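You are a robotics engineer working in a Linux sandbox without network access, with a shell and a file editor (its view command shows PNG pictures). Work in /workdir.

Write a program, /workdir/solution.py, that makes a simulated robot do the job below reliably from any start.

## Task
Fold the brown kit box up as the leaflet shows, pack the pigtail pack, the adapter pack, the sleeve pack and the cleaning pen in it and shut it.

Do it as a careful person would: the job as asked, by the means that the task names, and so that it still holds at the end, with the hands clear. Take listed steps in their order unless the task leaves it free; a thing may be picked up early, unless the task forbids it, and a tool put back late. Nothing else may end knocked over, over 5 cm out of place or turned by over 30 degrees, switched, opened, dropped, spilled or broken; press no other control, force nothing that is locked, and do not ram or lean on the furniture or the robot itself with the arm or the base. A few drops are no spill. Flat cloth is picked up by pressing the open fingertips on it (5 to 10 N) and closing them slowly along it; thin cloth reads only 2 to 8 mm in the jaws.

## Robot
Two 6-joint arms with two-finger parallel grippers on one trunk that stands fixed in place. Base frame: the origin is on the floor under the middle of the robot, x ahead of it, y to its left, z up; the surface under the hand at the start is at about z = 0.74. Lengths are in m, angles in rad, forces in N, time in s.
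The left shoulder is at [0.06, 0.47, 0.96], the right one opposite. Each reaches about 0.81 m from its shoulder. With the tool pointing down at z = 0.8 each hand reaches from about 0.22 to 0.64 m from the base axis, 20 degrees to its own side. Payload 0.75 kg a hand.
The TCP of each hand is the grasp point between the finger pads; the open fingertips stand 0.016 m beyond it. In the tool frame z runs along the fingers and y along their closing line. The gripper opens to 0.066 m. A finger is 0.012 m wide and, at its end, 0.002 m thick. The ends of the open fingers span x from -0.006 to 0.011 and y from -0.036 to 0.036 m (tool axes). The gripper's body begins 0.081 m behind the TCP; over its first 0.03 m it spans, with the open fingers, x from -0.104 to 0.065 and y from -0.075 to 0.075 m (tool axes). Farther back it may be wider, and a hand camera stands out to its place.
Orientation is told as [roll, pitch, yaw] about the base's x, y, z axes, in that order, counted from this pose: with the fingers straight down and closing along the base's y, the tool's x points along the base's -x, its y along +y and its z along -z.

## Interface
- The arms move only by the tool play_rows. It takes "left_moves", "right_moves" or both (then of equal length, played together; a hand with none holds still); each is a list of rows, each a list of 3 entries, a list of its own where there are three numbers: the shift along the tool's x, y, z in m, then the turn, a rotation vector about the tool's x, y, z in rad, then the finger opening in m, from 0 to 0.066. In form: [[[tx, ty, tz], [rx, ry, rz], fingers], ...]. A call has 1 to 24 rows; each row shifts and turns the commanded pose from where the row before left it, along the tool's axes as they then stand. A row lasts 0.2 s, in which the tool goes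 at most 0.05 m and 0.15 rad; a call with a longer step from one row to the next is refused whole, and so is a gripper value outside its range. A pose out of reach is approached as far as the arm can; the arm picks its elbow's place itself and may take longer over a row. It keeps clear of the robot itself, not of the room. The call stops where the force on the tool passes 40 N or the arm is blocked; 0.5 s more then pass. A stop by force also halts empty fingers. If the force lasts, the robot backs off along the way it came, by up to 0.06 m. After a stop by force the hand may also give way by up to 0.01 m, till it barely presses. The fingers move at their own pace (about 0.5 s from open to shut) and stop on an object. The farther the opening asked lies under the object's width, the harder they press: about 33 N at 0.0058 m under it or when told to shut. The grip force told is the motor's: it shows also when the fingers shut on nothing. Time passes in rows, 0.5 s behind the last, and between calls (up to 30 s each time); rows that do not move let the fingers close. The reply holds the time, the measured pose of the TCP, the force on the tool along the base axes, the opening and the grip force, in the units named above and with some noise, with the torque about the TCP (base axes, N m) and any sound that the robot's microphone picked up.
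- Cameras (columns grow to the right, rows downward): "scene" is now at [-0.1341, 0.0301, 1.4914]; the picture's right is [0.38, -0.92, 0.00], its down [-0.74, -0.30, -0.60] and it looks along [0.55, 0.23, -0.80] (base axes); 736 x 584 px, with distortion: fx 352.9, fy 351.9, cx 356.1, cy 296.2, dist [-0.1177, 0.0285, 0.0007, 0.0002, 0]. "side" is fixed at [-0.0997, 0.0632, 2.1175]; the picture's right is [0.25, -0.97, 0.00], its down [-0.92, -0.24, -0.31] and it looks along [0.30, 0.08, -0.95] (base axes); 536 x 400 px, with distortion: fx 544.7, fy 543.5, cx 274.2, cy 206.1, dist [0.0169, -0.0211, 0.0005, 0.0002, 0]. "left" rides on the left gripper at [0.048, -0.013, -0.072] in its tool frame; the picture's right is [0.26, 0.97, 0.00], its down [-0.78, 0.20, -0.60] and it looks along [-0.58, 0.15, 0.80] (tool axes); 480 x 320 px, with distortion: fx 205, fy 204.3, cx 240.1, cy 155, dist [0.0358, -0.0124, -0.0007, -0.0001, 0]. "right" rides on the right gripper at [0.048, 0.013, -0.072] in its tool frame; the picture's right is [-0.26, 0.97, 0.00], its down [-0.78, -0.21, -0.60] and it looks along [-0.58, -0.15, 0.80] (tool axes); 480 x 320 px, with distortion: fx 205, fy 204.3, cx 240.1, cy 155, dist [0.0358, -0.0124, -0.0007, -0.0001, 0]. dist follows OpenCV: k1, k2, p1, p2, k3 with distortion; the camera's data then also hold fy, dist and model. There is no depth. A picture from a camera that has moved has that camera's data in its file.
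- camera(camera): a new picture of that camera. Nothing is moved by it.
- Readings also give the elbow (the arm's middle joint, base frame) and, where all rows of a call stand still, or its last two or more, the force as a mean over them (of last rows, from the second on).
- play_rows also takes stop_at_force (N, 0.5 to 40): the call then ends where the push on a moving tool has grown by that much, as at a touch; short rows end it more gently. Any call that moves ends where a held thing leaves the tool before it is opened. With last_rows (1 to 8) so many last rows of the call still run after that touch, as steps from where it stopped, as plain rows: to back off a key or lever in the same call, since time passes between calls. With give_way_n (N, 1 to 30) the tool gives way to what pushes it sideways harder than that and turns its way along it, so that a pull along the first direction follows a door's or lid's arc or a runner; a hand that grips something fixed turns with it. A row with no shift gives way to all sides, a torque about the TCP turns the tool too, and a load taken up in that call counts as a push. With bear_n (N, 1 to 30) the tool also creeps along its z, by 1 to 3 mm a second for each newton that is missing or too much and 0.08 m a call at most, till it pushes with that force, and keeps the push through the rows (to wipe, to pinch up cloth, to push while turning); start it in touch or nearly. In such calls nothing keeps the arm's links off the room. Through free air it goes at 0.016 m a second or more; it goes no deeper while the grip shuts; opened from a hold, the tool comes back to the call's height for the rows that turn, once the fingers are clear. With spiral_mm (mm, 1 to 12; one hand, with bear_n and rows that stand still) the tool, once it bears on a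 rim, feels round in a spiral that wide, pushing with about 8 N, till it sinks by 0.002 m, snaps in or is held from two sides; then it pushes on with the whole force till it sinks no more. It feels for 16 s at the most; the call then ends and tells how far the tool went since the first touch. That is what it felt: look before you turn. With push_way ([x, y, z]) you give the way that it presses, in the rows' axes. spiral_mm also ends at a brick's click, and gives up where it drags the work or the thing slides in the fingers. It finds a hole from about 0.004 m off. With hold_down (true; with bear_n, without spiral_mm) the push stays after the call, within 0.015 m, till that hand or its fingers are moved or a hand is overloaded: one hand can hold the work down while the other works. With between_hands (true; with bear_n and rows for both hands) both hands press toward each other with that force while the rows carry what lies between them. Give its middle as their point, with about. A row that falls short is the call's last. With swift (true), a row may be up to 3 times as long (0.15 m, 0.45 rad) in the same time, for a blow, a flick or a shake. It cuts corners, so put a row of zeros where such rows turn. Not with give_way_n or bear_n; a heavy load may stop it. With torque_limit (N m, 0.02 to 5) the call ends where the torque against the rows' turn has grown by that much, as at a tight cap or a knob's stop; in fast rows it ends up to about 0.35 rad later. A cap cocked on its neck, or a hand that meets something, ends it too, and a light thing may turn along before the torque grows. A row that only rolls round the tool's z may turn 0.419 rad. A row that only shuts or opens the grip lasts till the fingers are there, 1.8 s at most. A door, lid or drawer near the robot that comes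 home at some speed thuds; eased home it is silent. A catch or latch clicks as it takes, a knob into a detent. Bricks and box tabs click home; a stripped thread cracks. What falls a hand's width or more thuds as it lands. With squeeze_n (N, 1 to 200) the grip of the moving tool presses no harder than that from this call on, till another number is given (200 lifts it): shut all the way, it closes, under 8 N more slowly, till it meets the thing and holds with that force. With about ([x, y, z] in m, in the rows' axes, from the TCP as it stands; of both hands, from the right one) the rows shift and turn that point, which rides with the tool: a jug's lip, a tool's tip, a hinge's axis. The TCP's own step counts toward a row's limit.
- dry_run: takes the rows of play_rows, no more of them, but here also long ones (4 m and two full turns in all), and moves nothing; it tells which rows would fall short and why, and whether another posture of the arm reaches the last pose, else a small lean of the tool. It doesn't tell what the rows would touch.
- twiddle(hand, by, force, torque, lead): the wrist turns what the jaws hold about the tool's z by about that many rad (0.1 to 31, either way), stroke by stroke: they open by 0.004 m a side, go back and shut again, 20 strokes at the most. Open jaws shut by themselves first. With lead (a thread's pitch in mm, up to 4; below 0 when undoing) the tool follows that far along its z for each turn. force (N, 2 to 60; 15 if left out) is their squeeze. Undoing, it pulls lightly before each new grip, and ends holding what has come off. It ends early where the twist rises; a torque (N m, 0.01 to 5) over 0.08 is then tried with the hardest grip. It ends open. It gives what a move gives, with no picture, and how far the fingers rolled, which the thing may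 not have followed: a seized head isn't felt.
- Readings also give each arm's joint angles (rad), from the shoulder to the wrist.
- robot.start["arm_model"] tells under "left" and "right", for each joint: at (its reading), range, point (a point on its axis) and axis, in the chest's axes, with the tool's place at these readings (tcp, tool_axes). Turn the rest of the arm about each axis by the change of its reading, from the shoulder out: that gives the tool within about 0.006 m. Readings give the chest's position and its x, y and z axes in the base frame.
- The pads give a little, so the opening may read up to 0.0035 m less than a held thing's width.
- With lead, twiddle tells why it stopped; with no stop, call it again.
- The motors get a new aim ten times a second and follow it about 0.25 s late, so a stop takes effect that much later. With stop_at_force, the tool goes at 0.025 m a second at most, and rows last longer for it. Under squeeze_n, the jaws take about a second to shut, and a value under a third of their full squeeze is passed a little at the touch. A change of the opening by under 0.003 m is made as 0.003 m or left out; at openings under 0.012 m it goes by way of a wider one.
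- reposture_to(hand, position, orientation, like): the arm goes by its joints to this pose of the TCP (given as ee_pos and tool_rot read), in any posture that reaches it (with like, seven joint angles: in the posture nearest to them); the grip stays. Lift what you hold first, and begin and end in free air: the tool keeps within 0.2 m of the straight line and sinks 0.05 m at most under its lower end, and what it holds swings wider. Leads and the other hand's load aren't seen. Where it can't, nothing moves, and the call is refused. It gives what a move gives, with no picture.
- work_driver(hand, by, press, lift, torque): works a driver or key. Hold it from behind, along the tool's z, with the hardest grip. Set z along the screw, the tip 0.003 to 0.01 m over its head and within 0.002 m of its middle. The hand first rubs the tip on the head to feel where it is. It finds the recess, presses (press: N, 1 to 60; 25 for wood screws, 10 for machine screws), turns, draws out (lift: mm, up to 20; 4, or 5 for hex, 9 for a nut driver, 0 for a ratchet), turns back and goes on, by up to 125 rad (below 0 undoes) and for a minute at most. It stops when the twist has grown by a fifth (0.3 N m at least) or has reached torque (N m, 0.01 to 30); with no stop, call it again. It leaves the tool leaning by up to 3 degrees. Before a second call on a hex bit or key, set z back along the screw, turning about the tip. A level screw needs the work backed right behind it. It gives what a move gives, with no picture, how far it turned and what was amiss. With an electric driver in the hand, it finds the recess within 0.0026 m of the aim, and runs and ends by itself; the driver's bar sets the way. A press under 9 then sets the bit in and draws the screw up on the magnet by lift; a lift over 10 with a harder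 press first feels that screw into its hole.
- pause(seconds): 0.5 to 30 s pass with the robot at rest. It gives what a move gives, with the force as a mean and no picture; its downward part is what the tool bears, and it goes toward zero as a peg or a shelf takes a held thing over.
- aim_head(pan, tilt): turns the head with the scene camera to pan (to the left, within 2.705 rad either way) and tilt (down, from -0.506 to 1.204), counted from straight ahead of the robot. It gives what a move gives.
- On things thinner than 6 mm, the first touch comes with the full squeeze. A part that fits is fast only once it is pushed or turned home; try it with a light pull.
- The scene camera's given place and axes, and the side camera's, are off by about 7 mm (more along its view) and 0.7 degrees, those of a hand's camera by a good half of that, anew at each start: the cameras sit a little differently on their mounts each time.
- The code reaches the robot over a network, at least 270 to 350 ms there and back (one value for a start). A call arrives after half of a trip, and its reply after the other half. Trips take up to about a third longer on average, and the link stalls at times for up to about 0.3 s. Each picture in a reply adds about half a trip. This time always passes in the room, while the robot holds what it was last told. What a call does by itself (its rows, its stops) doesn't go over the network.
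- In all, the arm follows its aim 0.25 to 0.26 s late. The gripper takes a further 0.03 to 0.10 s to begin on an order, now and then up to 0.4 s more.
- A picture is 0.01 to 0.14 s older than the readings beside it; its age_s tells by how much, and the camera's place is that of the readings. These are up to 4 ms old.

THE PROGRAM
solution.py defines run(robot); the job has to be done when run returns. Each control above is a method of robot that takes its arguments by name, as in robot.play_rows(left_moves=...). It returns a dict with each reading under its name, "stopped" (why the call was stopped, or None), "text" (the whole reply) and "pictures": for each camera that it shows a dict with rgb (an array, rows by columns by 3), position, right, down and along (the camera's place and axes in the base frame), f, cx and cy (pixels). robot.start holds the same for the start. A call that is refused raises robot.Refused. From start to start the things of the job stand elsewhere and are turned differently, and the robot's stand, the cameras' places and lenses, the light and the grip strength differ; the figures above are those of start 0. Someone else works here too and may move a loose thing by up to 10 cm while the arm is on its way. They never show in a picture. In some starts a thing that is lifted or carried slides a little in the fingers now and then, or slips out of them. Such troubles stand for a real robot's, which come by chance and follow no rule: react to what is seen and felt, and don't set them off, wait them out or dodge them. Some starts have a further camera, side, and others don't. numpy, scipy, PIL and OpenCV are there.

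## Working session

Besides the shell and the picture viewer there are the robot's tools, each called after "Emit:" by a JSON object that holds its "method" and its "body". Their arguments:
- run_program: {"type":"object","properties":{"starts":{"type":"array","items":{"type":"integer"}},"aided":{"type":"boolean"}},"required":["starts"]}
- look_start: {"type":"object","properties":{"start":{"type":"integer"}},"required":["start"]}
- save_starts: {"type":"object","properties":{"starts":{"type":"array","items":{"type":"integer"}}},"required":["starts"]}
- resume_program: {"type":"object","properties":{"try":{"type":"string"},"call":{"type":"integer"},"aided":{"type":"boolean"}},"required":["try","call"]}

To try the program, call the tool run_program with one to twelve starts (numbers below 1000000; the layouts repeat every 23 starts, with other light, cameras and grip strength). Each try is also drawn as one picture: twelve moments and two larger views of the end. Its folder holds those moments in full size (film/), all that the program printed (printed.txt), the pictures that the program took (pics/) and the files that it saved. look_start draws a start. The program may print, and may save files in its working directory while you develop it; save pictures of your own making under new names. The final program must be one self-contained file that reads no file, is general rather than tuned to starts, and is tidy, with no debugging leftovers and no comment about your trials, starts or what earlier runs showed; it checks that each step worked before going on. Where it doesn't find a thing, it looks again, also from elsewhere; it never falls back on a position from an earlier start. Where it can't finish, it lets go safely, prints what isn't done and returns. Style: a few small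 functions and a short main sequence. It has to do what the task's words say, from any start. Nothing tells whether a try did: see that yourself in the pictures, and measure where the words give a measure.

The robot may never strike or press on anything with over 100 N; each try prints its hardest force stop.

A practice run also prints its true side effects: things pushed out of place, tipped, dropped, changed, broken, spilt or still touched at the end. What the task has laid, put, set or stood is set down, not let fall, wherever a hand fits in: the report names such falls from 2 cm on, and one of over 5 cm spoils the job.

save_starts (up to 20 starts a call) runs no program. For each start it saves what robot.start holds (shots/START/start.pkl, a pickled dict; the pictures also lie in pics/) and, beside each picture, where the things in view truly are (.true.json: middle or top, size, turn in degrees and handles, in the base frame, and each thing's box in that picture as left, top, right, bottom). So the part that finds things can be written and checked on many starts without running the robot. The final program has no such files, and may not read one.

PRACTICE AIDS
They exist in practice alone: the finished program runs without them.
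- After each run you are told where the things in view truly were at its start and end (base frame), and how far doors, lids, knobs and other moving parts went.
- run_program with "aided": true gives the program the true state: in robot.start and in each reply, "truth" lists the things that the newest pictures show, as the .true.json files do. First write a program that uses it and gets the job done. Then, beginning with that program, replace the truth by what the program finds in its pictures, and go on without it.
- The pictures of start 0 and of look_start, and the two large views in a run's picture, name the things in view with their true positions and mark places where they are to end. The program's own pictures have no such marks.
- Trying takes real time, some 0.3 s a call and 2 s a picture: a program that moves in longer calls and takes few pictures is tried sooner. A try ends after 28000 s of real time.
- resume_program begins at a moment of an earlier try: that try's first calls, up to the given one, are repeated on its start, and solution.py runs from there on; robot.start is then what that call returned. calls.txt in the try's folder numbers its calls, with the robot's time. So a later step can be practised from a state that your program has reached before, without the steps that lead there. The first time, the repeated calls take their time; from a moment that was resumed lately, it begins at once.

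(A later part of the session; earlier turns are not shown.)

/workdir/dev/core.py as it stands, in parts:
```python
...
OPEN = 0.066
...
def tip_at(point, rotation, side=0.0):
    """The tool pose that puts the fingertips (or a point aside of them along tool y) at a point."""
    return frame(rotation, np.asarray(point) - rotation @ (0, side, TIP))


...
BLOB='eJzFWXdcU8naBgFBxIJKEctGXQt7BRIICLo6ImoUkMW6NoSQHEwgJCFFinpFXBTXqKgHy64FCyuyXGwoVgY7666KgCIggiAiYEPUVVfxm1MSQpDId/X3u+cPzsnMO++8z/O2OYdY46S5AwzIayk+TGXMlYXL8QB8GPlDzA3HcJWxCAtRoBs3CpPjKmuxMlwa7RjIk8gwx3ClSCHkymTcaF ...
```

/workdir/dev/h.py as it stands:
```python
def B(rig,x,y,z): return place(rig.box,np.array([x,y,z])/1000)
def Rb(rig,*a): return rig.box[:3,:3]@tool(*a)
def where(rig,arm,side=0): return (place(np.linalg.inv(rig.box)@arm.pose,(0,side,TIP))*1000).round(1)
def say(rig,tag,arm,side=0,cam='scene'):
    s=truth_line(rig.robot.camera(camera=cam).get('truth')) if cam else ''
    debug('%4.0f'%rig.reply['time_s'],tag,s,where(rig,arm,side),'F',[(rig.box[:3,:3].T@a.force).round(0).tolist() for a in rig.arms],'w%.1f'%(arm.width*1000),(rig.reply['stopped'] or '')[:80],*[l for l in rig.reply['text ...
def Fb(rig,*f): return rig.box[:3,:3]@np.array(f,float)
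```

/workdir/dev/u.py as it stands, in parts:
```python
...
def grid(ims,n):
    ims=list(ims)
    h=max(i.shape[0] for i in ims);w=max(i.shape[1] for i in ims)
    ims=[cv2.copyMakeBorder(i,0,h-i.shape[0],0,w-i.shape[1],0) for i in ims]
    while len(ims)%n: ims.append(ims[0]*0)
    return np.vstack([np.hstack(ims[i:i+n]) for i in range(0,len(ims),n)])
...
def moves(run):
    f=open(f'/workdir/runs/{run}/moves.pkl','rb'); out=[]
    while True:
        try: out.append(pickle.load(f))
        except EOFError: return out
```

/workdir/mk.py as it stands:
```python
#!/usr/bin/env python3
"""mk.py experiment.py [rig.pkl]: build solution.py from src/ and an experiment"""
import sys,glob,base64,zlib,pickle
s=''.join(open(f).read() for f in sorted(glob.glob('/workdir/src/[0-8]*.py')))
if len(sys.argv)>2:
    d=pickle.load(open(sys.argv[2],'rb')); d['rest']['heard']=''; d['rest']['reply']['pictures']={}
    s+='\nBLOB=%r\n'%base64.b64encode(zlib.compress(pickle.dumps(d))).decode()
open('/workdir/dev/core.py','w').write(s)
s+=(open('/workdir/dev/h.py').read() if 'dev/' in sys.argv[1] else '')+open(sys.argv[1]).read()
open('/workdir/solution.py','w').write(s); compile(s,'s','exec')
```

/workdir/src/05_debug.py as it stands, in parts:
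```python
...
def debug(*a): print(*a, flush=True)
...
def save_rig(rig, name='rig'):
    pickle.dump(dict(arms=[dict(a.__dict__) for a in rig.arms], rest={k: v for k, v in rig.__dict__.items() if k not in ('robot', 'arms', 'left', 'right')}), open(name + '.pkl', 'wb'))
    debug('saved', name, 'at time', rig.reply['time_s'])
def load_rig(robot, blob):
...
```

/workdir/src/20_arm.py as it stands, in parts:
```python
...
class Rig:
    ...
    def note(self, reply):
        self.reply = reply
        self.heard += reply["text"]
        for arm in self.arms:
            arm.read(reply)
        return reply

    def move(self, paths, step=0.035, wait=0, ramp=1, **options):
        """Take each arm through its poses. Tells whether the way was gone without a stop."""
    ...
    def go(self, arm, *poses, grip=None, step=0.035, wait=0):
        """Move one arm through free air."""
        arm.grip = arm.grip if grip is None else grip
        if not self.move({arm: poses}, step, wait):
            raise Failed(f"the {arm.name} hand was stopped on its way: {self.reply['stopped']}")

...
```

```bash
cd /workdir; cat > dev/e8.py <<'E'
def run(robot):
    rig=load_rig(robot,BLOB); L,R=rig.arms
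    RR=Rb(rig,0,35,90)
    rig.go(R,tip_at(B(rig,10,-60,100),RR),tip_at(B(rig,10,-60,12),RR),grip=0)
    R.push=-Z*15; rig.move({R:[tip_at(B(rig,10,-60,3),RR)]},step=.004,ramp=8); say(rig,'hold',R,0,None)
    RL=Rb(rig,-90,10,0); side=-0.033
    def T(x,z): return tip_at(B(rig,x,40,z),RL,side)
    def A(a,r=53.2,d=0): a=np.radians(a); return T(-91.5-r*np.cos(a)-d*np.sin(a),1.5+r*np.sin(a)-d*np.cos(a))
    rig.go(L,T(-153,100),T(-153,10),grip=OPEN); say(rig,'above',L,side,None)
    L.push=Fb(rig,0,0,-3); rig.move({L:[T(-153,0)]},step=.004,ramp=3); say(rig,'down',L,side,None)
    L.push=Fb(rig,5,0,-1); rig.move({L:[T(-144.7,0)]},step=.003,ramp=5); say(rig,'edge',L,side,'left')
    L.push=Fb(rig,5,0,0); rig.move({L:[A(a,d=1.5) for a in (5,10,15,20,25)]},step=.006); say(rig,'25',L,side,'left')
    L.push=Fb(rig,0,0,0); rig.move({L:[A(25,65)]},step=.006); say(rig,'released',L,side,'left')
    save_rig(rig)
E
./mk.py dev/e8.py dev/rig7.pkl
```

```text
(no output)
```

Emit:
{"method": "resume_program", "body": {"try": "007_start7", "call": 29, "aided": true}}

```text
start 7: the program ran to its end; ended at 71 s after 10 calls; force stops 0; side effects: kit box is still touched; picture: runs/013_start7/film.png
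truly, at the start (base frame, m): brown kit box middle [0.398, 0.134, 0.741], turned 4.0 degrees; pigtail pack middle [0.546, -0.128, 0.75], turned 83.0 degrees; brown kit box inside top [0.398, 0.136, 0.743], turned 4.0 degrees; adapter pack middle [0.391, -0.226, 0.751], turned 18.0 degrees; sleeve pack middle [0.463, -0.126, 0.749], turned 102.0 degrees; cleaning pen middle [0.318, -0.105, 0.749], turned -67.0 degrees; brown kit box left side middle [0.28, 0.125, 0.741], turned to 0.0 degrees (shut 90.0, open 0.0); brown kit box inner wall middle [0.411, -0.043, 0.741], turned to -0.0 degrees (shut 90.0, open 0.0); brown kit box left back ear middle [0.271, 0.242, 0.741], turned to 0.0 degrees (shut 90.0, open 0.0); brown kit box back wall middle [0.389, 0.252, 0.741], turned to -0.0 degrees (shut 90.0, open 0.0); brown kit box left front ear middle [0.289, 0.008, 0.741], turned to -0.0 degrees (shut 90.0, open 0.0); brown kit box wall top middle [0.409, -0.013, 0.741], turned to -0.0 degrees (shut 90.0, open 0.0); brown kit box front wall middle [0.407, 0.016, 0.741], turned to -0.0 degrees (shut 90.0, open 0.0); brown kit box right side middle [0.515, 0.143, 0.741], turned to 0.0 degrees (shut 90.0, open 0.0); brown kit box right back ear middle [0.506, 0.261, 0.741], turned to 0.0 degrees (shut 90.0, open 0.0); brown kit box left lid wing middle [0.272, 0.36, 0.741], turned to 0.0 degrees (shut 90.0, open 0.0)
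truly, at the end (base frame, m): brown kit box middle [0.4, 0.134, 0.741], turned 3.0 degrees; pigtail pack middle [0.546, -0.128, 0.75], turned 83.0 degrees; brown kit box inside top [0.4, 0.136, 0.743], turned 3.0 degrees; adapter pack middle [0.391, -0.226, 0.751], turned 18.0 degrees; sleeve pack middle [0.463, -0.126, 0.749], turned 102.0 degrees; cleaning pen middle [0.318, -0.105, 0.749], turned -67.0 degrees; brown kit box front wall middle [0.407, 0.016, 0.742], turned to 0.0 degrees (shut 90.0, open 0.0); brown kit box left side middle [0.282, 0.127, 0.741], turned to -0.0 degrees (shut 90.0, open 0.0); brown kit box wall top middle [0.409, -0.014, 0.742], turned to -0.0 degrees (shut 90.0, open 0.0); brown kit box left back ear middle [0.275, 0.244, 0.742], turned to 0.0 degrees (shut 90.0, open 0.0); brown kit box inner wall middle [0.411, -0.043, 0.742], turned to -0.0 degrees (shut 90.0, open 0.0); brown kit box right front ear middle [0.525, 0.024, 0.742], turned to 0.0 degrees (shut 90.0, open 0.0); brown kit box right side middle [0.518, 0.141, 0.742], turned to 0.0 degrees (shut 90.0, open 0.0); brown kit box left front ear middle [0.289, 0.01, 0.742], turned to 0.0 degrees (shut 90.0, open 0.0); brown kit box back wall middle [0.393, 0.252, 0.741], turned to -0.0 degrees (shut 90.0, open 0.0); brown kit box left lid wing middle [0.279, 0.362, 0.742], turned to 0.0 degrees (shut 90.0, open 0.0)
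truly, parts that move: brown kit box left side turns from 90 (shut) to 0 (open) degrees: 0 at the start, 0 to 0.4 on the way, -0 at the end; brown kit box inner wall turns from 90 (shut) to 0 (open) degrees: -0 at the start, -0 to -0 on the way, -0 at the end; brown kit box left back ear turns from 90 (shut) to 0 (open) degrees: 0 at the start, 0 to 0 on the way, 0 at the end; brown kit box back wall turns from 90 (shut) to 0 (open) degrees: -0 at the start, -0 to -0 on the way, -0 at the end; brown kit box left front ear turns from 90 (shut) to 0 (open) degrees: -0 at the start, -0 to -0 on the way, 0 at the end; brown kit box wall top turns from 90 (shut) to 0 (open) degrees: -0 at the start, -0 to -0 on the way, -0 at the end; brown kit box front wall turns from 90 (shut) to 0 (open) degrees: -0 at the start, -0 to -0 on the way, 0 at the end; brown kit box right side turns from 90 (shut) to 0 (open) degrees: 0 at the start, 0 to 0 on the way, 0 at the end
  60 hold  [ 10.1 -61.3   2.5] F [[1.0, -1.0, 0.0], [1.0, 1.0, 18.0]] w0.0 
  63 above  [-153.2   39.5   10.1] F [[1.0, -1.0, 3.0], [1.0, 2.0, 19.0]] w66.0 
  65 down  [-153.3   41.    -0.4] F [[-1.0, 0.0, 15.0], [2.0, 2.0, 18.0]] w65.8 
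  67 edge box [0.399, 0.134, 0.741] yaw 4.0 tilt 0 | [-142.    42.     0.1] F [[-10.0, 7.0, 2.0], [1.0, -0.0, 20.0]] w66.0 
  69 25 box [0.4, 0.134, 0.741] yaw 3.0 tilt 0 | [-124.9   44.3   23. ] F [[0.0, -0.0, -5.0], [0.0, 1.0, 20.0]] w66.0 
  71 released box [0.4, 0.134, 0.741] yaw 3.0 tilt 0 | [-151.4   41.5   28.2] F [[4.0, -6.0, -5.0], [1.0, 0.0, 19.0]] w66.0 
saved rig at time 70.6
```

```bash
cd /workdir; ls runs/013_start7/pics; python3 -c "
from dev.u import *
ims=[cv2.resize(cv2.imread(f),None,fx=1.6,fy=1.6) for f in sorted(glob.glob('runs/013_start7/pics/*.png'))]
ims.append(cv2.resize(cv2.imread(sorted(glob.glob('runs/013_start7/film/*'))[-2]),(768,600)))
cv2.imwrite('dev/a.png',grid(ims,2))"
```

```text
046_left.json
046_left.png
049_left.json
049_left.png
051_left.json
051_left.png
```

View /workdir/dev/a.png

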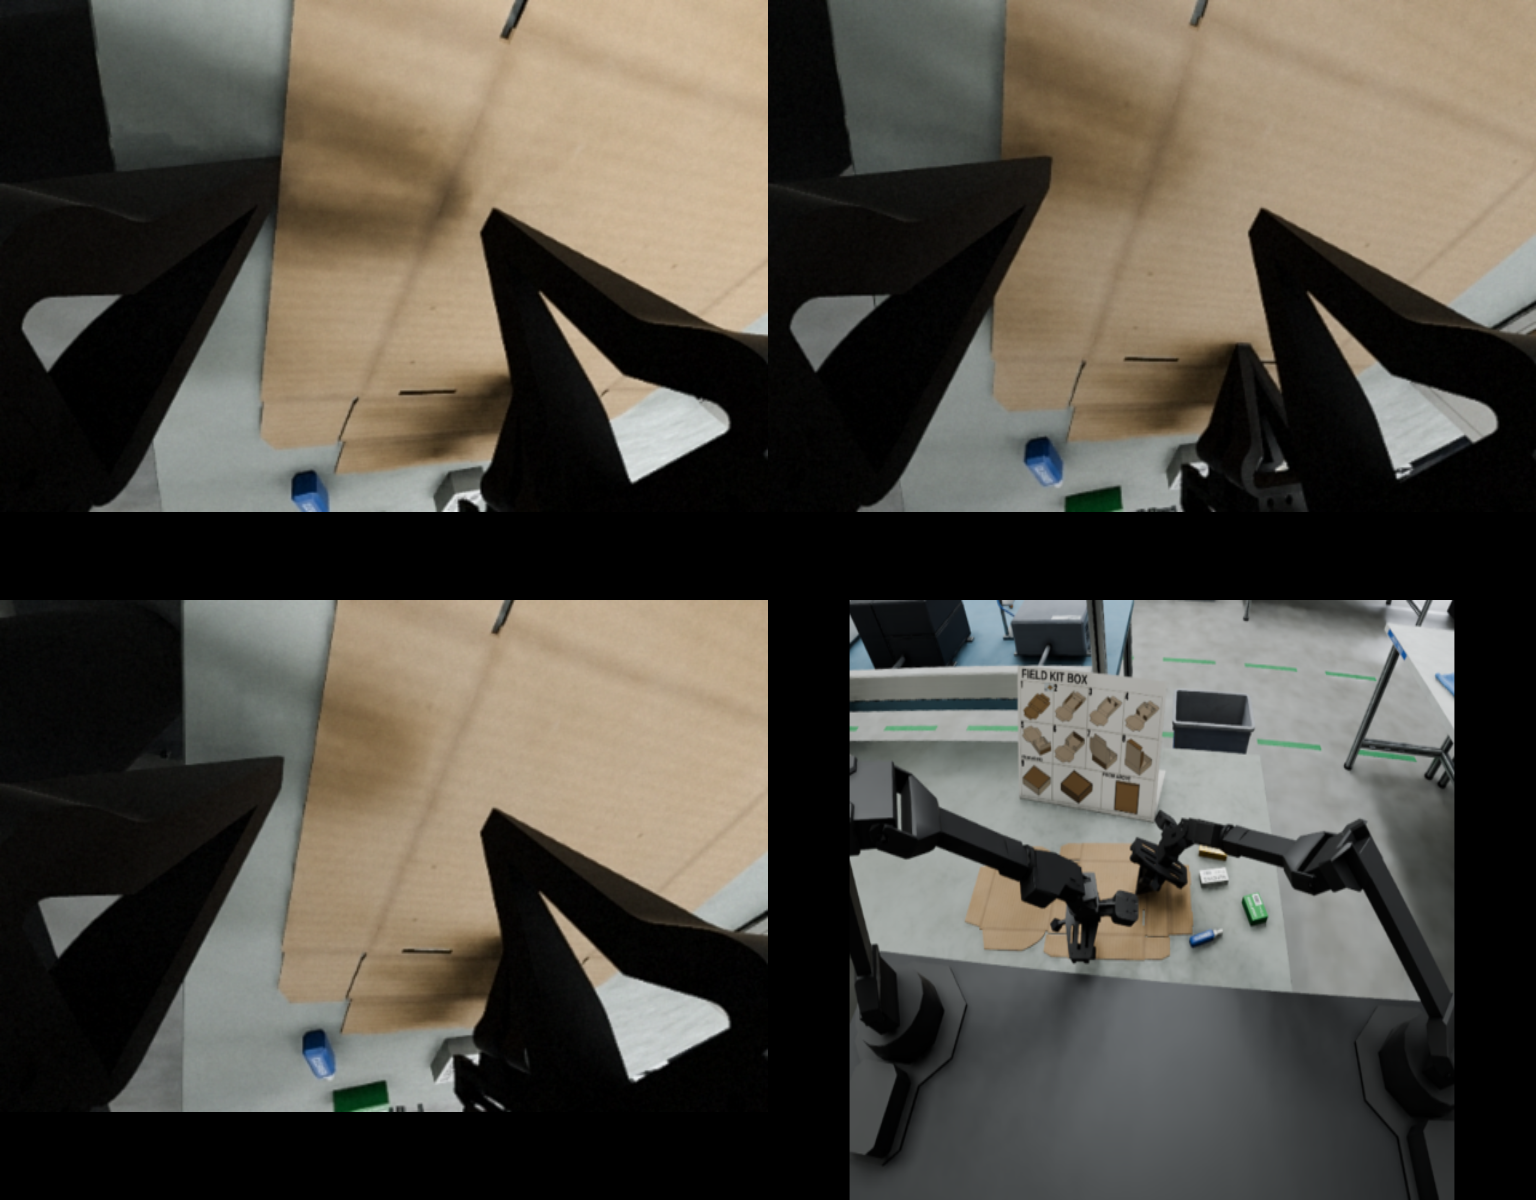

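```bash
cd /workdir; cat > dev/e8.py <<'E'
def run(robot):
    rig=load_rig(robot,BLOB); L,R=rig.arms
    RR=Rb(rig,0,35,90)
    rig.go(R,tip_at(B(rig,10,-60,100),RR),tip_at(B(rig,10,-60,12),RR),grip=0)
    R.push=-Z*25; rig.move({R:[tip_at(B(rig,10,-60,3),RR)]},step=.004,ramp=8); say(rig,'hold',R,0,None)
    for lean,force in ((10,5),(25,5),(25,9),(10,9)):
        debug('---',lean,force)
        RL=Rb(rig,-90,lean,0); side=-0.033
        def T(x,z): return tip_at(B(rig,x,10,z),RL,side)
        def A(a,r=51,d=0): a=np.radians(a); return T(-91.5-r*np.cos(a)-d*np.sin(a),1.5+r*np.sin(a)-d*np.cos(a))
        rig.go(L,T(-153,60),T(-153,10),grip=OPEN)
        L.push=Fb(rig,0,0,-2); rig.move({L:[T(-153,0)]},step=.004,ramp=3); say(rig,'down',L,side,None)
        L.push=Fb(rig,force,0,-1); rig.move({L:[T(-142.5,0)]},step=.003,ramp=5); say(rig,'edge',L,side,None)
        L.push=Fb(rig,force,0,0)
        for a in (2,4,7,10,15,20):
            rig.move({L:[A(a,d=1.5)]},step=.001); say(rig,a,L,side,'left')
            if where(rig,L,side)[0]>-132: break
        L.push=Fb(rig,0,0,0); rig.move({L:[A(25,65)]},step=.006); say(rig,'released',L,side,'left')
    save_rig(rig)
E
./mk.py dev/e8.py dev/rig7.pkl
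```

```text
(no output)
```

Emit:
{"method": "resume_program", "body": {"try": "007_start7", "call": 29, "aided": true}}

```text
start 7: the program crashed; ended at 83 s after 20 calls; force stops 0; side effects: kit box is still touched; picture: runs/014_start7/film.png
truly, at the start (base frame, m): brown kit box middle [0.398, 0.134, 0.741], turned 4.0 degrees; pigtail pack middle [0.546, -0.128, 0.75], turned 83.0 degrees; brown kit box inside top [0.398, 0.136, 0.743], turned 4.0 degrees; adapter pack middle [0.391, -0.226, 0.751], turned 18.0 degrees; sleeve pack middle [0.463, -0.126, 0.749], turned 102.0 degrees; cleaning pen middle [0.318, -0.105, 0.749], turned -67.0 degrees; brown kit box left side middle [0.28, 0.125, 0.741], turned to 0.0 degrees (shut 90.0, open 0.0); brown kit box inner wall middle [0.411, -0.043, 0.741], turned to -0.0 degrees (shut 90.0, open 0.0); brown kit box left back ear middle [0.271, 0.242, 0.741], turned to 0.0 degrees (shut 90.0, open 0.0); brown kit box back wall middle [0.389, 0.252, 0.741], turned to -0.0 degrees (shut 90.0, open 0.0); brown kit box left front ear middle [0.289, 0.008, 0.741], turned to -0.0 degrees (shut 90.0, open 0.0); brown kit box wall top middle [0.409, -0.013, 0.741], turned to -0.0 degrees (shut 90.0, open 0.0); brown kit box front wall middle [0.407, 0.016, 0.741], turned to -0.0 degrees (shut 90.0, open 0.0); brown kit box right side middle [0.515, 0.143, 0.741], turned to 0.0 degrees (shut 90.0, open 0.0); brown kit box right back ear middle [0.506, 0.261, 0.741], turned to 0.0 degrees (shut 90.0, open 0.0); brown kit box left lid wing middle [0.272, 0.36, 0.741], turned to 0.0 degrees (shut 90.0, open 0.0)
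truly, at the end (base frame, m): brown kit box middle [0.399, 0.133, 0.741], turned 4.0 degrees; pigtail pack middle [0.546, -0.128, 0.75], turned 83.0 degrees; brown kit box inside top [0.399, 0.135, 0.743], turned 4.0 degrees; adapter pack middle [0.391, -0.226, 0.751], turned 18.0 degrees; sleeve pack middle [0.463, -0.126, 0.749], turned 102.0 degrees; cleaning pen middle [0.318, -0.105, 0.749], turned -67.0 degrees; brown kit box front wall middle [0.407, 0.015, 0.742], turned to 0.0 degrees (shut 90.0, open 0.0); brown kit box left side middle [0.281, 0.126, 0.742], turned to 0.0 degrees (shut 90.0, open 0.0); brown kit box wall top middle [0.409, -0.014, 0.742], turned to -0.0 degrees (shut 90.0, open 0.0); brown kit box inner wall middle [0.411, -0.044, 0.742], turned to -0.0 degrees (shut 90.0, open 0.0); brown kit box right front ear middle [0.525, 0.024, 0.742], turned to 0.0 degrees (shut 90.0, open 0.0); brown kit box left back ear middle [0.274, 0.243, 0.742], turned to 0.0 degrees (shut 90.0, open 0.0); brown kit box right side middle [0.517, 0.141, 0.742], turned to 0.0 degrees (shut 90.0, open 0.0); brown kit box left front ear middle [0.289, 0.008, 0.742], turned to 0.0 degrees (shut 90.0, open 0.0); brown kit box back wall middle [0.391, 0.251, 0.741], turned to 0.0 degrees (shut 90.0, open 0.0); brown kit box right back ear middle [0.509, 0.258, 0.742], turned to 0.0 degrees (shut 90.0, open 0.0)
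truly, parts that move: brown kit box left side turns from 90 (shut) to 0 (open) degrees: 0 at the start, 0 to 11.2 on the way, 0 at the end; brown kit box inner wall turns from 90 (shut) to 0 (open) degrees: -0 at the start, -0 to -0 on the way, -0 at the end; brown kit box left back ear turns from 90 (shut) to 0 (open) degrees: 0 at the start, 0 to 0 on the way, 0 at the end; brown kit box back wall turns from 90 (shut) to 0 (open) degrees: -0 at the start, -0 to -0 on the way, 0 at the end; brown kit box left front ear turns from 90 (shut) to 0 (open) degrees: -0 at the start, -0 to -0 on the way, 0 at the end; brown kit box wall top turns from 90 (shut) to 0 (open) degrees: -0 at the start, -0 to -0 on the way, -0 at the end; brown kit box front wall turns from 90 (shut) to 0 (open) degrees: -0 at the start, -0 to -0 on the way, 0 at the end; brown kit box right side turns from 90 (shut) to 0 (open) degrees: 0 at the start, 0 to 0 on the way, 0 at the end
  60 hold  [  9.2 -62.3   2.4] F [[1.0, -1.0, 0.0], [9.0, 7.0, 29.0]] w0.0 
--- 10 5
  65 down  [-154.1   11.7   -0.7] F [[-1.0, 2.0, 8.0], [7.0, 6.0, 29.0]] w65.8 
  67 edge  [-143.7   11.2   -0.5] F [[-12.0, 8.0, 2.0], [7.0, 6.0, 29.0]] w66.0 
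  68 2 box [0.398, 0.134, 0.741] yaw 4.0 tilt 0 | Ls=1 [-143.8   11.2    0. ] F [[-9.0, -0.0, -7.0], [6.0, 4.0, 30.0]] w66.0 
  70 4 box [0.398, 0.134, 0.741] yaw 4.0 tilt 0 | Ls=2 [-143.6   11.3    1.1] F [[-8.0, -0.0, -7.0], [5.0, 5.0, 29.0]] w66.0 
  72 7 box [0.398, 0.134, 0.741] yaw 4.0 tilt 0 | Ls=6 [-143.5   11.3    4.4] F [[-9.0, -2.0, -8.0], [5.0, 4.0, 29.0]] w66.0 
  74 10 box [0.399, 0.133, 0.741] yaw 4.0 tilt 0 | Ls=8 [-142.5   11.5    6.5] F [[-6.0, -3.0, -8.0], [-2.0, -0.0, 28.0]] w66.0 
  76 15 box [0.399, 0.133, 0.741] yaw 4.0 tilt 0 | Ls=11 [-141.8   11.5    9.8] F [[-7.0, -2.0, -8.0], [1.0, 1.0, 30.0]] w66.0 
  78 20 box [0.399, 0.133, 0.741] yaw 4.0 tilt 0 | [-120.7   15.2   20.3] F [[-0.0, -1.0, -6.0], [0.0, 0.0, 31.0]] w66.0 
  80 released box [0.399, 0.133, 0.741] yaw 4.0 tilt 0 | [-150.3   10.7   29.2] F [[3.0, -6.0, -6.0], [-0.0, 1.0, 30.0]] w66.0 
--- 25 5
Traceback (most recent call last):
  File "solution.py", line 560, in run
    rig.go(L,T(-153,60),T(-153,10),grip=OPEN)
    ~~~~~~^^^^^^^^^^^^^^^^^^^^^^^^^^^^^^^^^^^
  File "solution.py", line 272, in go
    raise Failed(f"the {arm.name} hand was stopped on its way: {self.reply['stopped']}")
<run_path>.Failed: the left hand was stopped on its way: None
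```

```bash
cd /workdir/dev; python3 - <<'E'
from u import *
M=moves('014_start7'); print(M[-1]['text'][:900])
for m in M[2:10]:
    print([l for l in m['text'].split('\n') if l.startswith(('left_force','left_ft'))], m['arms']['left']['slack'].round(1))
E
```

```text
time_s: 82.5
left_ee_pos: [0.2735, 0.1286, 0.8075]
left_tool_rot: [0.489, 0.058, -1.593]
left_force: [-0.1, 0.0, 2.9]
left_ft_torque: [0.17, -0.03, 0.12]
left_grip_width: 0.066
left_grip_force: 0.0
left_joint angles: [1.241, 0.41, 0.0, 2.023, -0.756, 0.733, 0.213]
left_elbow: [0.1161, 0.305, 1.211]
left hand out of reach, approached as far as the arm can: row 5 (row 5: the arm would meet the robot's body; short by 0.025 m and 0.0 rad)
right_ee_pos: [0.4217, 0.055, 0.7602]
right_tool_rot: [0.625, 0.042, 0.125]
right_force: [0.6, -0.3, 31.1]
right_ft_torque: [0.17, -0.31, -0.08]
right_grip_width: 0.0
right_grip_force: 24.7
right_joint angles: [0.819, 1.066, 0.0, 0.956, 0.684, 0.843, 0.311]
right_elbow: [0.2591, -0.2569, 1.0531]
left joints allow a turn about the tool's z of: [3.142, -2.793]
chest position: [-0.0004, -0.0002, 0.96]
chest axes: [[1.0, 0.0, 0.0004], [0.0, 1.0, 0.0001], [-0.00
['left_force: [0.4, -0.6, 3.0]', 'left_ft_torque: [0.16, 0.02, 0.08]'] [ 1.  1.  1. -1. -1.  1.]
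['left_force: [-1.5, 1.5, 8.3]', 'left_ft_torque: [0.17, 0.32, 0.11]'] [ 1.  1.  1. -1. -1.  1.]
['left_force: [-12.4, 6.5, 2.3]', 'left_ft_torque: [-0.05, 0.03, -0.12]'] [-1.   0.8 -1.  -1.  -0.6 -1. ]
['left_force: [-8.5, -1.1, -6.7]', 'left_ft_torque: [-0.11, 0.06, -0.08]'] [-1.  -1.  -1.  -0.6  0.8 -1. ]
['left_force: [-8.3, -0.9, -7.2]', 'left_ft_torque: [-0.09, 0.05, -0.12]'] [-1.  -1.  -1.  -0.1  1.  -1. ]
['left_force: [-8.7, -2.7, -8.4]', 'left_ft_torque: [-0.09, 0.0, -0.07]'] [-1.  -1.  -1.   0.8  1.  -1. ]
['left_force: [-5.7, -3.8, -7.6]', 'left_ft_torque: [0.23, 0.18, 0.05]'] [-1. -1. -1.  1.  1. -1.]
['left_force: [-6.7, -2.8, -8.5]', 'left_ft_torque: [-0.06, 0.04, -0.14]'] [-1. -1. -1.  1.  1. -1.]
```

```bash
cd /workdir; cat > dev/e8.py <<'E'
def run(robot):
    rig=load_rig(robot,BLOB); L,R=rig.arms
    RR=Rb(rig,0,35,90)
    rig.go(R,tip_at(B(rig,10,-50,100),RR),tip_at(B(rig,10,-50,12),RR),grip=0)
    R.push=-Z*22; rig.move({R:[tip_at(B(rig,10,-50,3),RR)]},step=.004,ramp=8); say(rig,'hold',R,0,None)
    for lean,force in ((8,10),):
        debug('---',lean,force)
        RL=Rb(rig,-90,lean,0); side=-0.033
        def T(x,z): return tip_at(B(rig,x,10,z),RL,side)
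        def A(a,r=52,d=0): a=np.radians(a); return T(-91.5-r*np.cos(a)-d*np.sin(a),1.5+r*np.sin(a)-d*np.cos(a))
        rig.go(L,T(-153,60),T(-153,10),grip=OPEN)
        L.push=Fb(rig,0,0,-2); rig.move({L:[T(-153,0)]},step=.004,ramp=3); say(rig,'down',L,side,None)
        L.push=Fb(rig,force,0,-1); R.push=Fb(rig,-force/2,0,-22); rig.move({L:[T(-143.5,0)],R:[]},step=.003,ramp=6); say(rig,'edge',L,side,None)
        for a in (4,8,12,16,20,25,30,35,40,45):
            L.push=Fb(rig,force*np.cos(np.radians(a)),0,-force*np.sin(np.radians(a))*.5)
            rig.move({L:[A(a,d=1.5)]},step=.001,ramp=4); say(rig,a,L,side,'left')
            if np.hypot(*(where(rig,L,side)[[0,2]]+[91.5,0]))<42: break
        L.push=Fb(rig,0,0,0); R.push=-Z*22; rig.move({L:[A(a,70)],R:[]},step=.006); say(rig,'released',L,side,'left')
    save_rig(rig)
E
./mk.py dev/e8.py dev/rig7.pkl
```

```text
(no output)
```

Emit:
{"method": "resume_program", "body": {"try": "007_start7", "call": 29, "aided": true}}

```text
start 7: the program ran to its end; ended at 86 s after 23 calls; force stops 0; side effects: kit box is still touched; picture: runs/015_start7/film.png
truly, at the start (base frame, m): brown kit box middle [0.398, 0.134, 0.741], turned 4.0 degrees; pigtail pack middle [0.546, -0.128, 0.75], turned 83.0 degrees; brown kit box inside top [0.398, 0.136, 0.743], turned 4.0 degrees; adapter pack middle [0.391, -0.226, 0.751], turned 18.0 degrees; sleeve pack middle [0.463, -0.126, 0.749], turned 102.0 degrees; cleaning pen middle [0.318, -0.105, 0.749], turned -67.0 degrees; brown kit box left side middle [0.28, 0.125, 0.741], turned to 0.0 degrees (shut 90.0, open 0.0); brown kit box inner wall middle [0.411, -0.043, 0.741], turned to -0.0 degrees (shut 90.0, open 0.0); brown kit box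 left back ear middle [0.271, 0.242, 0.741], turned to 0.0 degrees (shut 90.0, open 0.0); brown kit box back wall middle [0.389, 0.252, 0.741], turned to -0.0 degrees (shut 90.0, open 0.0); brown kit box left front ear middle [0.289, 0.008, 0.741], turned to -0.0 degrees (shut 90.0, open 0.0); brown kit box wall top middle [0.409, -0.013, 0.741], turned to -0.0 degrees (shut 90.0, open 0.0); brown kit box front wall middle [0.407, 0.016, 0.741], turned to -0.0 degrees (shut 90.0, open 0.0); brown kit box right side middle [0.515, 0.143, 0.741], turned to 0.0 degrees (shut 90.0, open 0.0); brown kit box right back ear middle [0.506, 0.261, 0.741], turned to 0.0 degrees (shut 90.0, open 0.0); brown kit box left lid wing middle [0.272, 0.36, 0.741], turned to 0.0 degrees (shut 90.0, open 0.0)
truly, at the end (base frame, m): brown kit box middle [0.399, 0.133, 0.741], turned 3.0 degrees; pigtail pack middle [0.546, -0.128, 0.75], turned 83.0 degrees; brown kit box inside top [0.399, 0.135, 0.743], turned 3.0 degrees; adapter pack middle [0.391, -0.226, 0.751], turned 18.0 degrees; sleeve pack middle [0.463, -0.126, 0.749], turned 102.0 degrees; cleaning pen middle [0.318, -0.105, 0.749], turned -67.0 degrees; brown kit box front wall middle [0.406, 0.015, 0.742], turned to 0.0 degrees (shut 90.0, open 0.0); brown kit box left side middle [0.281, 0.126, 0.746], turned to 8.7 degrees (shut 90.0, open 0.0); brown kit box wall top middle [0.408, -0.015, 0.742], turned to -0.0 degrees (shut 90.0, open 0.0); brown kit box inner wall middle [0.409, -0.044, 0.742], turned to -0.0 degrees (shut 90.0, open 0.0); brown kit box right front ear middle [0.524, 0.023, 0.742], turned to 0.0 degrees (shut 90.0, open 0.0); brown kit box left back ear middle [0.274, 0.243, 0.746], turned to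 0.0 degrees (shut 90.0, open 0.0); brown kit box right side middle [0.517, 0.14, 0.742], turned to 0.0 degrees (shut 90.0, open 0.0); brown kit box left front ear middle [0.288, 0.009, 0.746], turned to 0.0 degrees (shut 90.0, open 0.0); brown kit box back wall middle [0.392, 0.251, 0.741], turned to 0.0 degrees (shut 90.0, open 0.0); brown kit box right back ear middle [0.509, 0.258, 0.742], turned to 0.0 degrees (shut 90.0, open 0.0)
truly, parts that move: brown kit box left side turns from 90 (shut) to 0 (open) degrees: 0 at the start, 0 to 25.6 on the way, 8.7 at the end; brown kit box inner wall turns from 90 (shut) to 0 (open) degrees: -0 at the start, -0 to -0 on the way, -0 at the end; brown kit box left back ear turns from 90 (shut) to 0 (open) degrees: 0 at the start, 0 to 0 on the way, 0 at the end; brown kit box back wall turns from 90 (shut) to 0 (open) degrees: -0 at the start, -0 to -0 on the way, 0 at the end; brown kit box left front ear turns from 90 (shut) to 0 (open) degrees: -0 at the start, -0 to -0 on the way, 0 at the end; brown kit box wall top turns from 90 (shut) to 0 (open) degrees: -0 at the start, -0 to -0 on the way, -0 at the end; brown kit box front wall turns from 90 (shut) to 0 (open) degrees: -0 at the start, -0 to -0 on the way, 0 at the end; brown kit box right side turns from 90 (shut) to 0 (open) degrees: 0 at the start, 0 to 0 on the way, 0 at the end
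  60 hold  [  8.4 -52.    2.6] F [[1.0, -1.0, 0.0], [-3.0, -1.0, 24.0]] w0.0 
--- 8 10
  65 down  [-154.2   11.1   -0.8] F [[-0.0, -0.0, 11.0], [4.0, 4.0, 26.0]] w66.0 
  67 edge  [-143.3   11.4   -0.2] F [[-19.0, 10.0, 3.0], [10.0, 1.0, 25.0]] w66.0 
  68 4 box [0.399, 0.134, 0.741] yaw 4.0 tilt 0 | [-142.9   11.7    0. ] F [[-16.0, -0.0, -7.0], [10.0, 1.0, 26.0]] w66.0 
  71 8 box [0.399, 0.134, 0.741] yaw 4.0 tilt 0 | Ls=4 [-142.6   12.     3.5] F [[-15.0, -1.0, -8.0], [10.0, 0.0, 25.0]] w66.0 
  73 12 box [0.399, 0.134, 0.741] yaw 4.0 tilt 0 | Ls=8 [-142.2   12.     6.2] F [[-15.0, -2.0, -7.0], [10.0, 2.0, 26.0]] w66.0 
  75 16 box [0.399, 0.134, 0.741] yaw 4.0 tilt 0 | Ls=12 [-141.5   12.1   10.3] F [[-13.0, -3.0, -8.0], [11.0, 3.0, 26.0]] w66.0 
  77 20 box [0.399, 0.133, 0.741] yaw 4.0 tilt 0 | Ls=16 [-140.9   12.1   13.8] F [[-13.0, -1.0, -9.0], [10.0, 2.0, 25.0]] w66.0 
  79 25 box [0.399, 0.133, 0.741] yaw 4.0 tilt 0 | Ls=20 [-139.7   12.    17.6] F [[-13.0, -1.0, -6.0], [11.0, 2.0, 26.0]] w66.0 
  81 30 box [0.399, 0.133, 0.741] yaw 3.0 tilt 0 | Ls=26 [-137.5   12.2   22.6] F [[-13.0, -2.0, -5.0], [11.0, 2.0, 25.0]] w66.0 
  84 35 box [0.399, 0.133, 0.741] yaw 3.0 tilt 0 | Ls=9 [-118.7   16.6   29.7] F [[1.0, -2.0, -5.0], [11.0, -1.0, 30.0]] w66.0 
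  86 released box [0.399, 0.133, 0.741] yaw 3.0 tilt 0 | Ls=9 [-148.4   11.2   41.6] F [[3.0, -6.0, -4.0], [4.0, 4.0, 21.0]] w66.0 
saved rig at time 85.6
```

```bash
cd /workdir; tail -3 runs/015_start7/calls.txt; cat > dev/e9.py <<'E'
def run(robot):
    rig=load_rig(robot,BLOB); L,R=rig.arms
    RL=Rb(rig,-90,8,0); side=-0.033
    def T(x,z): return tip_at(B(rig,x,20,z),RL,side)
    def A(a,out=0):
        a=np.radians(a); r=53
        return T(-90-r*np.cos(a)-1.5*np.sin(a)-1-out,1.5+r*np.sin(a)-8)
    rig.go(L,T(-155,30),T(-153,2),step=.01)
    last=9
    for top in (50,80,100,115,130,145):
        L.push=Fb(rig,6,0,0)
        rig.move({L:[A(a) for a in np.linspace(last,top,8)]},step=.004,ramp=4); say(rig,top,L,side,'left')
        L.push=Fb(rig,0,0,0); last=top-25
        rig.move({L:[A(last,8)]},step=.006); say(rig,'released',L,side,'left')
    rig.note(robot.pause(seconds=10)); say(rig,'later',L,side,'left')
    save_rig(rig)
E
./mk.py dev/e9.py runs/015_start7/rig.pkl
```

```text
50 83.8 s camera
51 85.6 s play_rows
52 85.9 s camera
```

Emit:
{"method": "resume_program", "body": {"try": "015_start7", "call": 52, "aided": true}}

```text
start 7: the program ran to its end; ended at 142 s after 27 calls; force stops 0; side effects: kit box is still touched; picture: runs/016_start7/film.png
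truly, at the start (base frame, m): brown kit box middle [0.398, 0.134, 0.741], turned 4.0 degrees; pigtail pack middle [0.546, -0.128, 0.75], turned 83.0 degrees; brown kit box inside top [0.398, 0.136, 0.743], turned 4.0 degrees; adapter pack middle [0.391, -0.226, 0.751], turned 18.0 degrees; sleeve pack middle [0.463, -0.126, 0.749], turned 102.0 degrees; cleaning pen middle [0.318, -0.105, 0.749], turned -67.0 degrees; brown kit box left side middle [0.28, 0.125, 0.741], turned to 0.0 degrees (shut 90.0, open 0.0); brown kit box inner wall middle [0.411, -0.043, 0.741], turned to -0.0 degrees (shut 90.0, open 0.0); brown kit box left back ear middle [0.271, 0.242, 0.741], turned to 0.0 degrees (shut 90.0, open 0.0); brown kit box back wall middle [0.389, 0.252, 0.741], turned to -0.0 degrees (shut 90.0, open 0.0); brown kit box left front ear middle [0.289, 0.008, 0.741], turned to -0.0 degrees (shut 90.0, open 0.0); brown kit box wall top middle [0.409, -0.013, 0.741], turned to -0.0 degrees (shut 90.0, open 0.0); brown kit box front wall middle [0.407, 0.016, 0.741], turned to -0.0 degrees (shut 90.0, open 0.0); brown kit box right side middle [0.515, 0.143, 0.741], turned to 0.0 degrees (shut 90.0, open 0.0); brown kit box right back ear middle [0.506, 0.261, 0.741], turned to 0.0 degrees (shut 90.0, open 0.0); brown kit box left lid wing middle [0.272, 0.36, 0.741], turned to 0.0 degrees (shut 90.0, open 0.0)
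truly, at the end (base frame, m): brown kit box middle [0.403, 0.133, 0.741], turned 2.0 degrees; pigtail pack middle [0.546, -0.128, 0.75], turned 83.0 degrees; brown kit box inside top [0.403, 0.135, 0.743], turned 2.0 degrees; adapter pack middle [0.391, -0.226, 0.751], turned 18.0 degrees; sleeve pack middle [0.463, -0.126, 0.749], turned 102.0 degrees; cleaning pen middle [0.318, -0.105, 0.749], turned -67.0 degrees; brown kit box front wall middle [0.407, 0.015, 0.742], turned to 0.0 degrees (shut 90.0, open 0.0); brown kit box left side middle [0.292, 0.129, 0.76], turned to 42.7 degrees (shut 90.0, open 0.0); brown kit box wall top middle [0.408, -0.015, 0.742], turned to -0.0 degrees (shut 90.0, open 0.0); brown kit box inner wall middle [0.409, -0.044, 0.742], turned to -0.0 degrees (shut 90.0, open 0.0); brown kit box right front ear middle [0.525, 0.02, 0.742], turned to 0.0 degrees (shut 90.0, open 0.0); brown kit box left back ear middle [0.288, 0.247, 0.759], turned to 0.0 degrees (shut 90.0, open 0.0); brown kit box right side middle [0.521, 0.137, 0.742], turned to 0.0 degrees (shut 90.0, open 0.0); brown kit box back wall middle [0.399, 0.251, 0.741], turned to 0.0 degrees (shut 90.0, open 0.0); brown kit box left front ear middle [0.296, 0.012, 0.759], turned to 0.0 degrees (shut 90.0, open 0.0); brown kit box right back ear middle [0.517, 0.255, 0.742], turned to 0.0 degrees (shut 90.0, open 0.0)
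truly, parts that move: brown kit box left side turns from 90 (shut) to 0 (open) degrees: 0 at the start, 0 to 86.3 on the way, 42.7 at the end; brown kit box inner wall turns from 90 (shut) to 0 (open) degrees: -0 at the start, -0 to -0 on the way, -0 at the end; brown kit box left back ear turns from 90 (shut) to 0 (open) degrees: 0 at the start, 0 to 0 on the way, 0 at the end; brown kit box back wall turns from 90 (shut) to 0 (open) degrees: -0 at the start, -0 to -0 on the way, 0 at the end; brown kit box left front ear turns from 90 (shut) to 0 (open) degrees: -0 at the start, -0 to -0 on the way, 0 at the end; brown kit box wall top turns from 90 (shut) to 0 (open) degrees: -0 at the start, -0 to -0 on the way, -0 at the end; brown kit box front wall turns from 90 (shut) to 0 (open) degrees: -0 at the start, -0 to -0 on the way, 0 at the end; brown kit box right side turns from 90 (shut) to 0 (open) degrees: 0 at the start, 0 to 0 on the way, 0 at the end
  92 50 box [0.403, 0.133, 0.741] yaw 2.0 tilt 0 | Ls=48 [-121.1   21.9   33.6] F [[-6.0, 1.0, -5.0], [1.0, 1.0, 20.0]] w66.0 
  94 released box [0.403, 0.133, 0.741] yaw 2.0 tilt 0 | Ls=21 [-147.5   20.2   15.8] F [[-1.0, -1.0, 2.0], [1.0, 0.0, 21.0]] w66.0 
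  99 80 box [0.403, 0.133, 0.741] yaw 2.0 tilt 0 | Ls=86 [-90.5  20.3  48.3] F [[-8.0, 5.0, 3.0], [1.0, 0.0, 21.0]] w66.0 
 102 released box [0.403, 0.133, 0.741] yaw 2.0 tilt 0 | Ls=43 [-130.1   20.6   36.4] F [[4.0, -8.0, -4.0], [1.0, -0.0, 21.0]] w66.0 
 106 100 box [0.403, 0.133, 0.741] yaw 2.0 tilt 0 | Ls=43 [-62.2  27.5  47.9] F [[-4.0, 5.0, 1.0], [1.0, 1.0, 20.0]] w66.0 
 109 released box [0.403, 0.133, 0.741] yaw 2.0 tilt 0 | Ls=43 [-114.7   20.6   44.7] F [[4.0, -7.0, -4.0], [-0.0, 1.0, 20.0]] w66.0 
 114 115 box [0.403, 0.133, 0.741] yaw 2.0 tilt 0 | Ls=43 [-49.2  28.5  44.2] F [[-4.0, 5.0, 2.0], [0.0, 0.0, 20.0]] w66.0 
 116 released box [0.403, 0.133, 0.741] yaw 2.0 tilt 0 | Ls=43 [-100.    19.5   44.9] F [[4.0, -7.0, -4.0], [1.0, 0.0, 21.0]] w66.0 
 121 130 box [0.403, 0.133, 0.741] yaw 2.0 tilt 0 | Ls=43 [-37.   27.1  37.1] F [[-4.0, 4.0, 2.0], [1.0, 1.0, 21.0]] w66.0 
 123 released box [0.403, 0.133, 0.741] yaw 2.0 tilt 0 | Ls=43 [-87.8  19.3  44.8] F [[5.0, -7.0, -5.0], [0.0, 0.0, 21.0]] w66.0 
 128 145 box [0.403, 0.133, 0.741] yaw 2.0 tilt 0 | Ls=43 [-27.1  28.   27.6] F [[-5.0, 6.0, 3.0], [-1.0, 0.0, 21.0]] w66.0 
 130 released box [0.403, 0.133, 0.741] yaw 2.0 tilt 0 | Ls=43 [-74.   19.   39.6] F [[5.0, -6.0, -5.0], [0.0, -0.0, 21.0]] w66.0 
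 141 later box [0.403, 0.133, 0.741] yaw 2.0 tilt 0 | Ls=43 [-75.   19.9  40.7] F [[3.0, -4.0, -3.0], [0.0, -1.0, 20.0]] w66.0 
saved rig at time 141.3
```

```bash
cd /workdir; tail -2 runs/016_start7/calls.txt; cat > dev/e9.py <<'E'
def run(robot):
    rig=load_rig(robot,BLOB); L,R=rig.arms
    RL=Rb(rig,-90,8,0); side=-0.033
    def T(x,z): return tip_at(B(rig,x,20,z),RL,side)
    def A(a,out=0):
        a=np.radians(a); r=53 if a<1.2 else 45
        return T(-87-r*np.cos(a)-1.5*np.sin(a)-1-out,1.5+r*np.sin(a)-(10 if a<1.2 else 0))
    rig.go(L,T(-75,65),T(-145,65),A(43,8),step=.02)
    last=43
    for top in (110,130,150,170):
        L.push=Fb(rig,4,0,0)
        rig.move({L:[A(a) for a in np.linspace(last,90,5)]},step=.006,ramp=4)
        L.push=Fb(rig,5*np.sin(np.radians(top)),0,5*np.cos(np.radians(top)))
        rig.move({L:[A(a) for a in np.linspace(90,top,5)]},step=.006,ramp=8); say(rig,top,L,side,'left')
        L.push=Fb(rig,0,0,0); last=.56*(top-10)-10
        rig.move({L:[A(a) for a in np.linspace(top,last,6)]+[A(last,8)]},step=.01); say(rig,'released',L,side,'left')
    save_rig(rig)
E
./mk.py dev/e9.py runs/016_start7/rig.pkl
```

```text
78 141.3 s pause
79 141.6 s camera
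```

Emit:
{"method": "resume_program", "body": {"try": "016_start7", "call": 79, "aided": true}}

```text
start 7: the program ran to its end; ended at 184 s after 21 calls; force stops 1, the hardest at 40 N; side effects: none; picture: runs/017_start7/film.png
truly, at the start (base frame, m): brown kit box middle [0.398, 0.134, 0.741], turned 4.0 degrees; pigtail pack middle [0.546, -0.128, 0.75], turned 83.0 degrees; brown kit box inside top [0.398, 0.136, 0.743], turned 4.0 degrees; adapter pack middle [0.391, -0.226, 0.751], turned 18.0 degrees; sleeve pack middle [0.463, -0.126, 0.749], turned 102.0 degrees; cleaning pen middle [0.318, -0.105, 0.749], turned -67.0 degrees; brown kit box left side middle [0.28, 0.125, 0.741], turned to 0.0 degrees (shut 90.0, open 0.0); brown kit box inner wall middle [0.411, -0.043, 0.741], turned to -0.0 degrees (shut 90.0, open 0.0); brown kit box left back ear middle [0.271, 0.242, 0.741], turned to 0.0 degrees (shut 90.0, open 0.0); brown kit box back wall middle [0.389, 0.252, 0.741], turned to -0.0 degrees (shut 90.0, open 0.0); brown kit box left front ear middle [0.289, 0.008, 0.741], turned to -0.0 degrees (shut 90.0, open 0.0); brown kit box wall top middle [0.409, -0.013, 0.741], turned to -0.0 degrees (shut 90.0, open 0.0); brown kit box front wall middle [0.407, 0.016, 0.741], turned to -0.0 degrees (shut 90.0, open 0.0); brown kit box right side middle [0.515, 0.143, 0.741], turned to 0.0 degrees (shut 90.0, open 0.0); brown kit box right back ear middle [0.506, 0.261, 0.741], turned to 0.0 degrees (shut 90.0, open 0.0); brown kit box left lid wing middle [0.272, 0.36, 0.741], turned to 0.0 degrees (shut 90.0, open 0.0)
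truly, at the end (base frame, m): brown kit box middle [0.416, 0.131, 0.742], turned 2.0 degrees; pigtail pack middle [0.546, -0.128, 0.75], turned 83.0 degrees; brown kit box inside top [0.416, 0.133, 0.743], turned 2.0 degrees; adapter pack middle [0.391, -0.226, 0.751], turned 18.0 degrees; sleeve pack middle [0.463, -0.126, 0.749], turned 102.0 degrees; cleaning pen middle [0.318, -0.105, 0.749], turned -67.0 degrees; brown kit box left side middle [0.323, 0.128, 0.768], turned to 86.6 degrees (shut 90.0, open 0.0); brown kit box front wall middle [0.421, 0.013, 0.742], turned to 0.0 degrees (shut 90.0, open 0.0); brown kit box wall top middle [0.422, -0.017, 0.742], turned to -0.0 degrees (shut 90.0, open 0.0); brown kit box left back ear middle [0.303, 0.24, 0.767], turned to -30.6 degrees (shut 90.0, open 0.0); brown kit box inner wall middle [0.423, -0.046, 0.742], turned to -0.0 degrees (shut 90.0, open 0.0); brown kit box left front ear middle [0.313, 0.014, 0.767], turned to -30.6 degrees (shut 90.0, open 0.0); brown kit box right front ear middle [0.539, 0.019, 0.742], turned to 0.0 degrees (shut 90.0, open 0.0); brown kit box right side middle [0.534, 0.136, 0.742], turned to 0.0 degrees (shut 90.0, open 0.0); brown kit box back wall middle [0.411, 0.25, 0.742], turned to -0.0 degrees (shut 90.0, open 0.0); brown kit box right back ear middle [0.529, 0.254, 0.742], turned to 0.0 degrees (shut 90.0, open 0.0)
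truly, parts that move: brown kit box left side turns from 90 (shut) to 0 (open) degrees: 0 at the start, 0 to 155.3 on the way, 86.6 at the end; brown kit box inner wall turns from 90 (shut) to 0 (open) degrees: -0 at the start, -0 to -0 on the way, -0 at the end; brown kit box left back ear turns from 90 (shut) to 0 (open) degrees: 0 at the start, -63.3 to 0 on the way, -30.6 at the end; brown kit box back wall turns from 90 (shut) to 0 (open) degrees: -0 at the start, -0 to -0 on the way, -0 at the end; brown kit box left front ear turns from 90 (shut) to 0 (open) degrees: -0 at the start, -63.3 to -0 on the way, -30.6 at the end; brown kit box wall top turns from 90 (shut) to 0 (open) degrees: -0 at the start, -0 to -0 on the way, -0 at the end; brown kit box front wall turns from 90 (shut) to 0 (open) degrees: -0 at the start, -0 to -0 on the way, 0 at the end; brown kit box right side turns from 90 (shut) to 0 (open) degrees: 0 at the start, 0 to 0 on the way, 0 at the end
 150 110 box [0.403, 0.133, 0.741] yaw 2.0 tilt 0 | Ls=113 [-69.3  21.1  42.8] F [[-7.0, 3.0, 2.0], [0.0, 1.0, 20.0]] w66.0 
 153 released box [0.403, 0.133, 0.741] yaw 2.0 tilt 0 | Ls=60 [-133.6   19.6   28.4] F [[4.0, -7.0, -4.0], [-1.0, -0.0, 20.0]] w66.0 
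 159 130 box [0.403, 0.133, 0.741] yaw 2.0 tilt 0 | Ls=134 [-54.   20.5  35.9] F [[-7.0, 3.0, 4.0], [0.0, 1.0, 21.0]] w66.0 
 163 released box [0.403, 0.133, 0.741] yaw 2.0 tilt 0 | Ls=70 [-125.4   20.4   35.5] F [[3.0, -7.0, -4.0], [-0.0, -1.0, 20.0]] w66.0 
 169 150 box [0.403, 0.133, 0.741] yaw 2.0 tilt 0 | Ls=147 LFe=-26 LBe=-26 [-48.5  21.   28.3] F [[-10.0, 10.0, 20.0], [1.0, 2.0, 19.0]] w66.0 
 173 released box [0.403, 0.133, 0.741] yaw 2.0 tilt 0 | Ls=79 LBe=-13 LFe=-13 [-116.2   20.    39.3] F [[4.0, -7.0, -4.0], [0.0, -0.0, 21.0]] w66.0 
 179 170 box [0.404, 0.133, 0.741] yaw 2.0 tilt 0 | Ls=154 LFe=-60 LBe=-60 [-50.   21.3  18.8] F [[0.0, -2.0, 1.0], [-4.0, -4.0, 4.0]] w66.0 stopped in row 13 (left hand): the force on the tool passed its limit at 40 N (t
 183 released box [0.416, 0.131, 0.742] yaw 2.0 tilt 0 | Ls=87 LBe=-31 LFe=-31 [-107.1   20.2   49.2] F [[4.0, -7.0, -4.0], [-1.0, -2.0, 1.0]] w66.0 
saved rig at time 183.1
```

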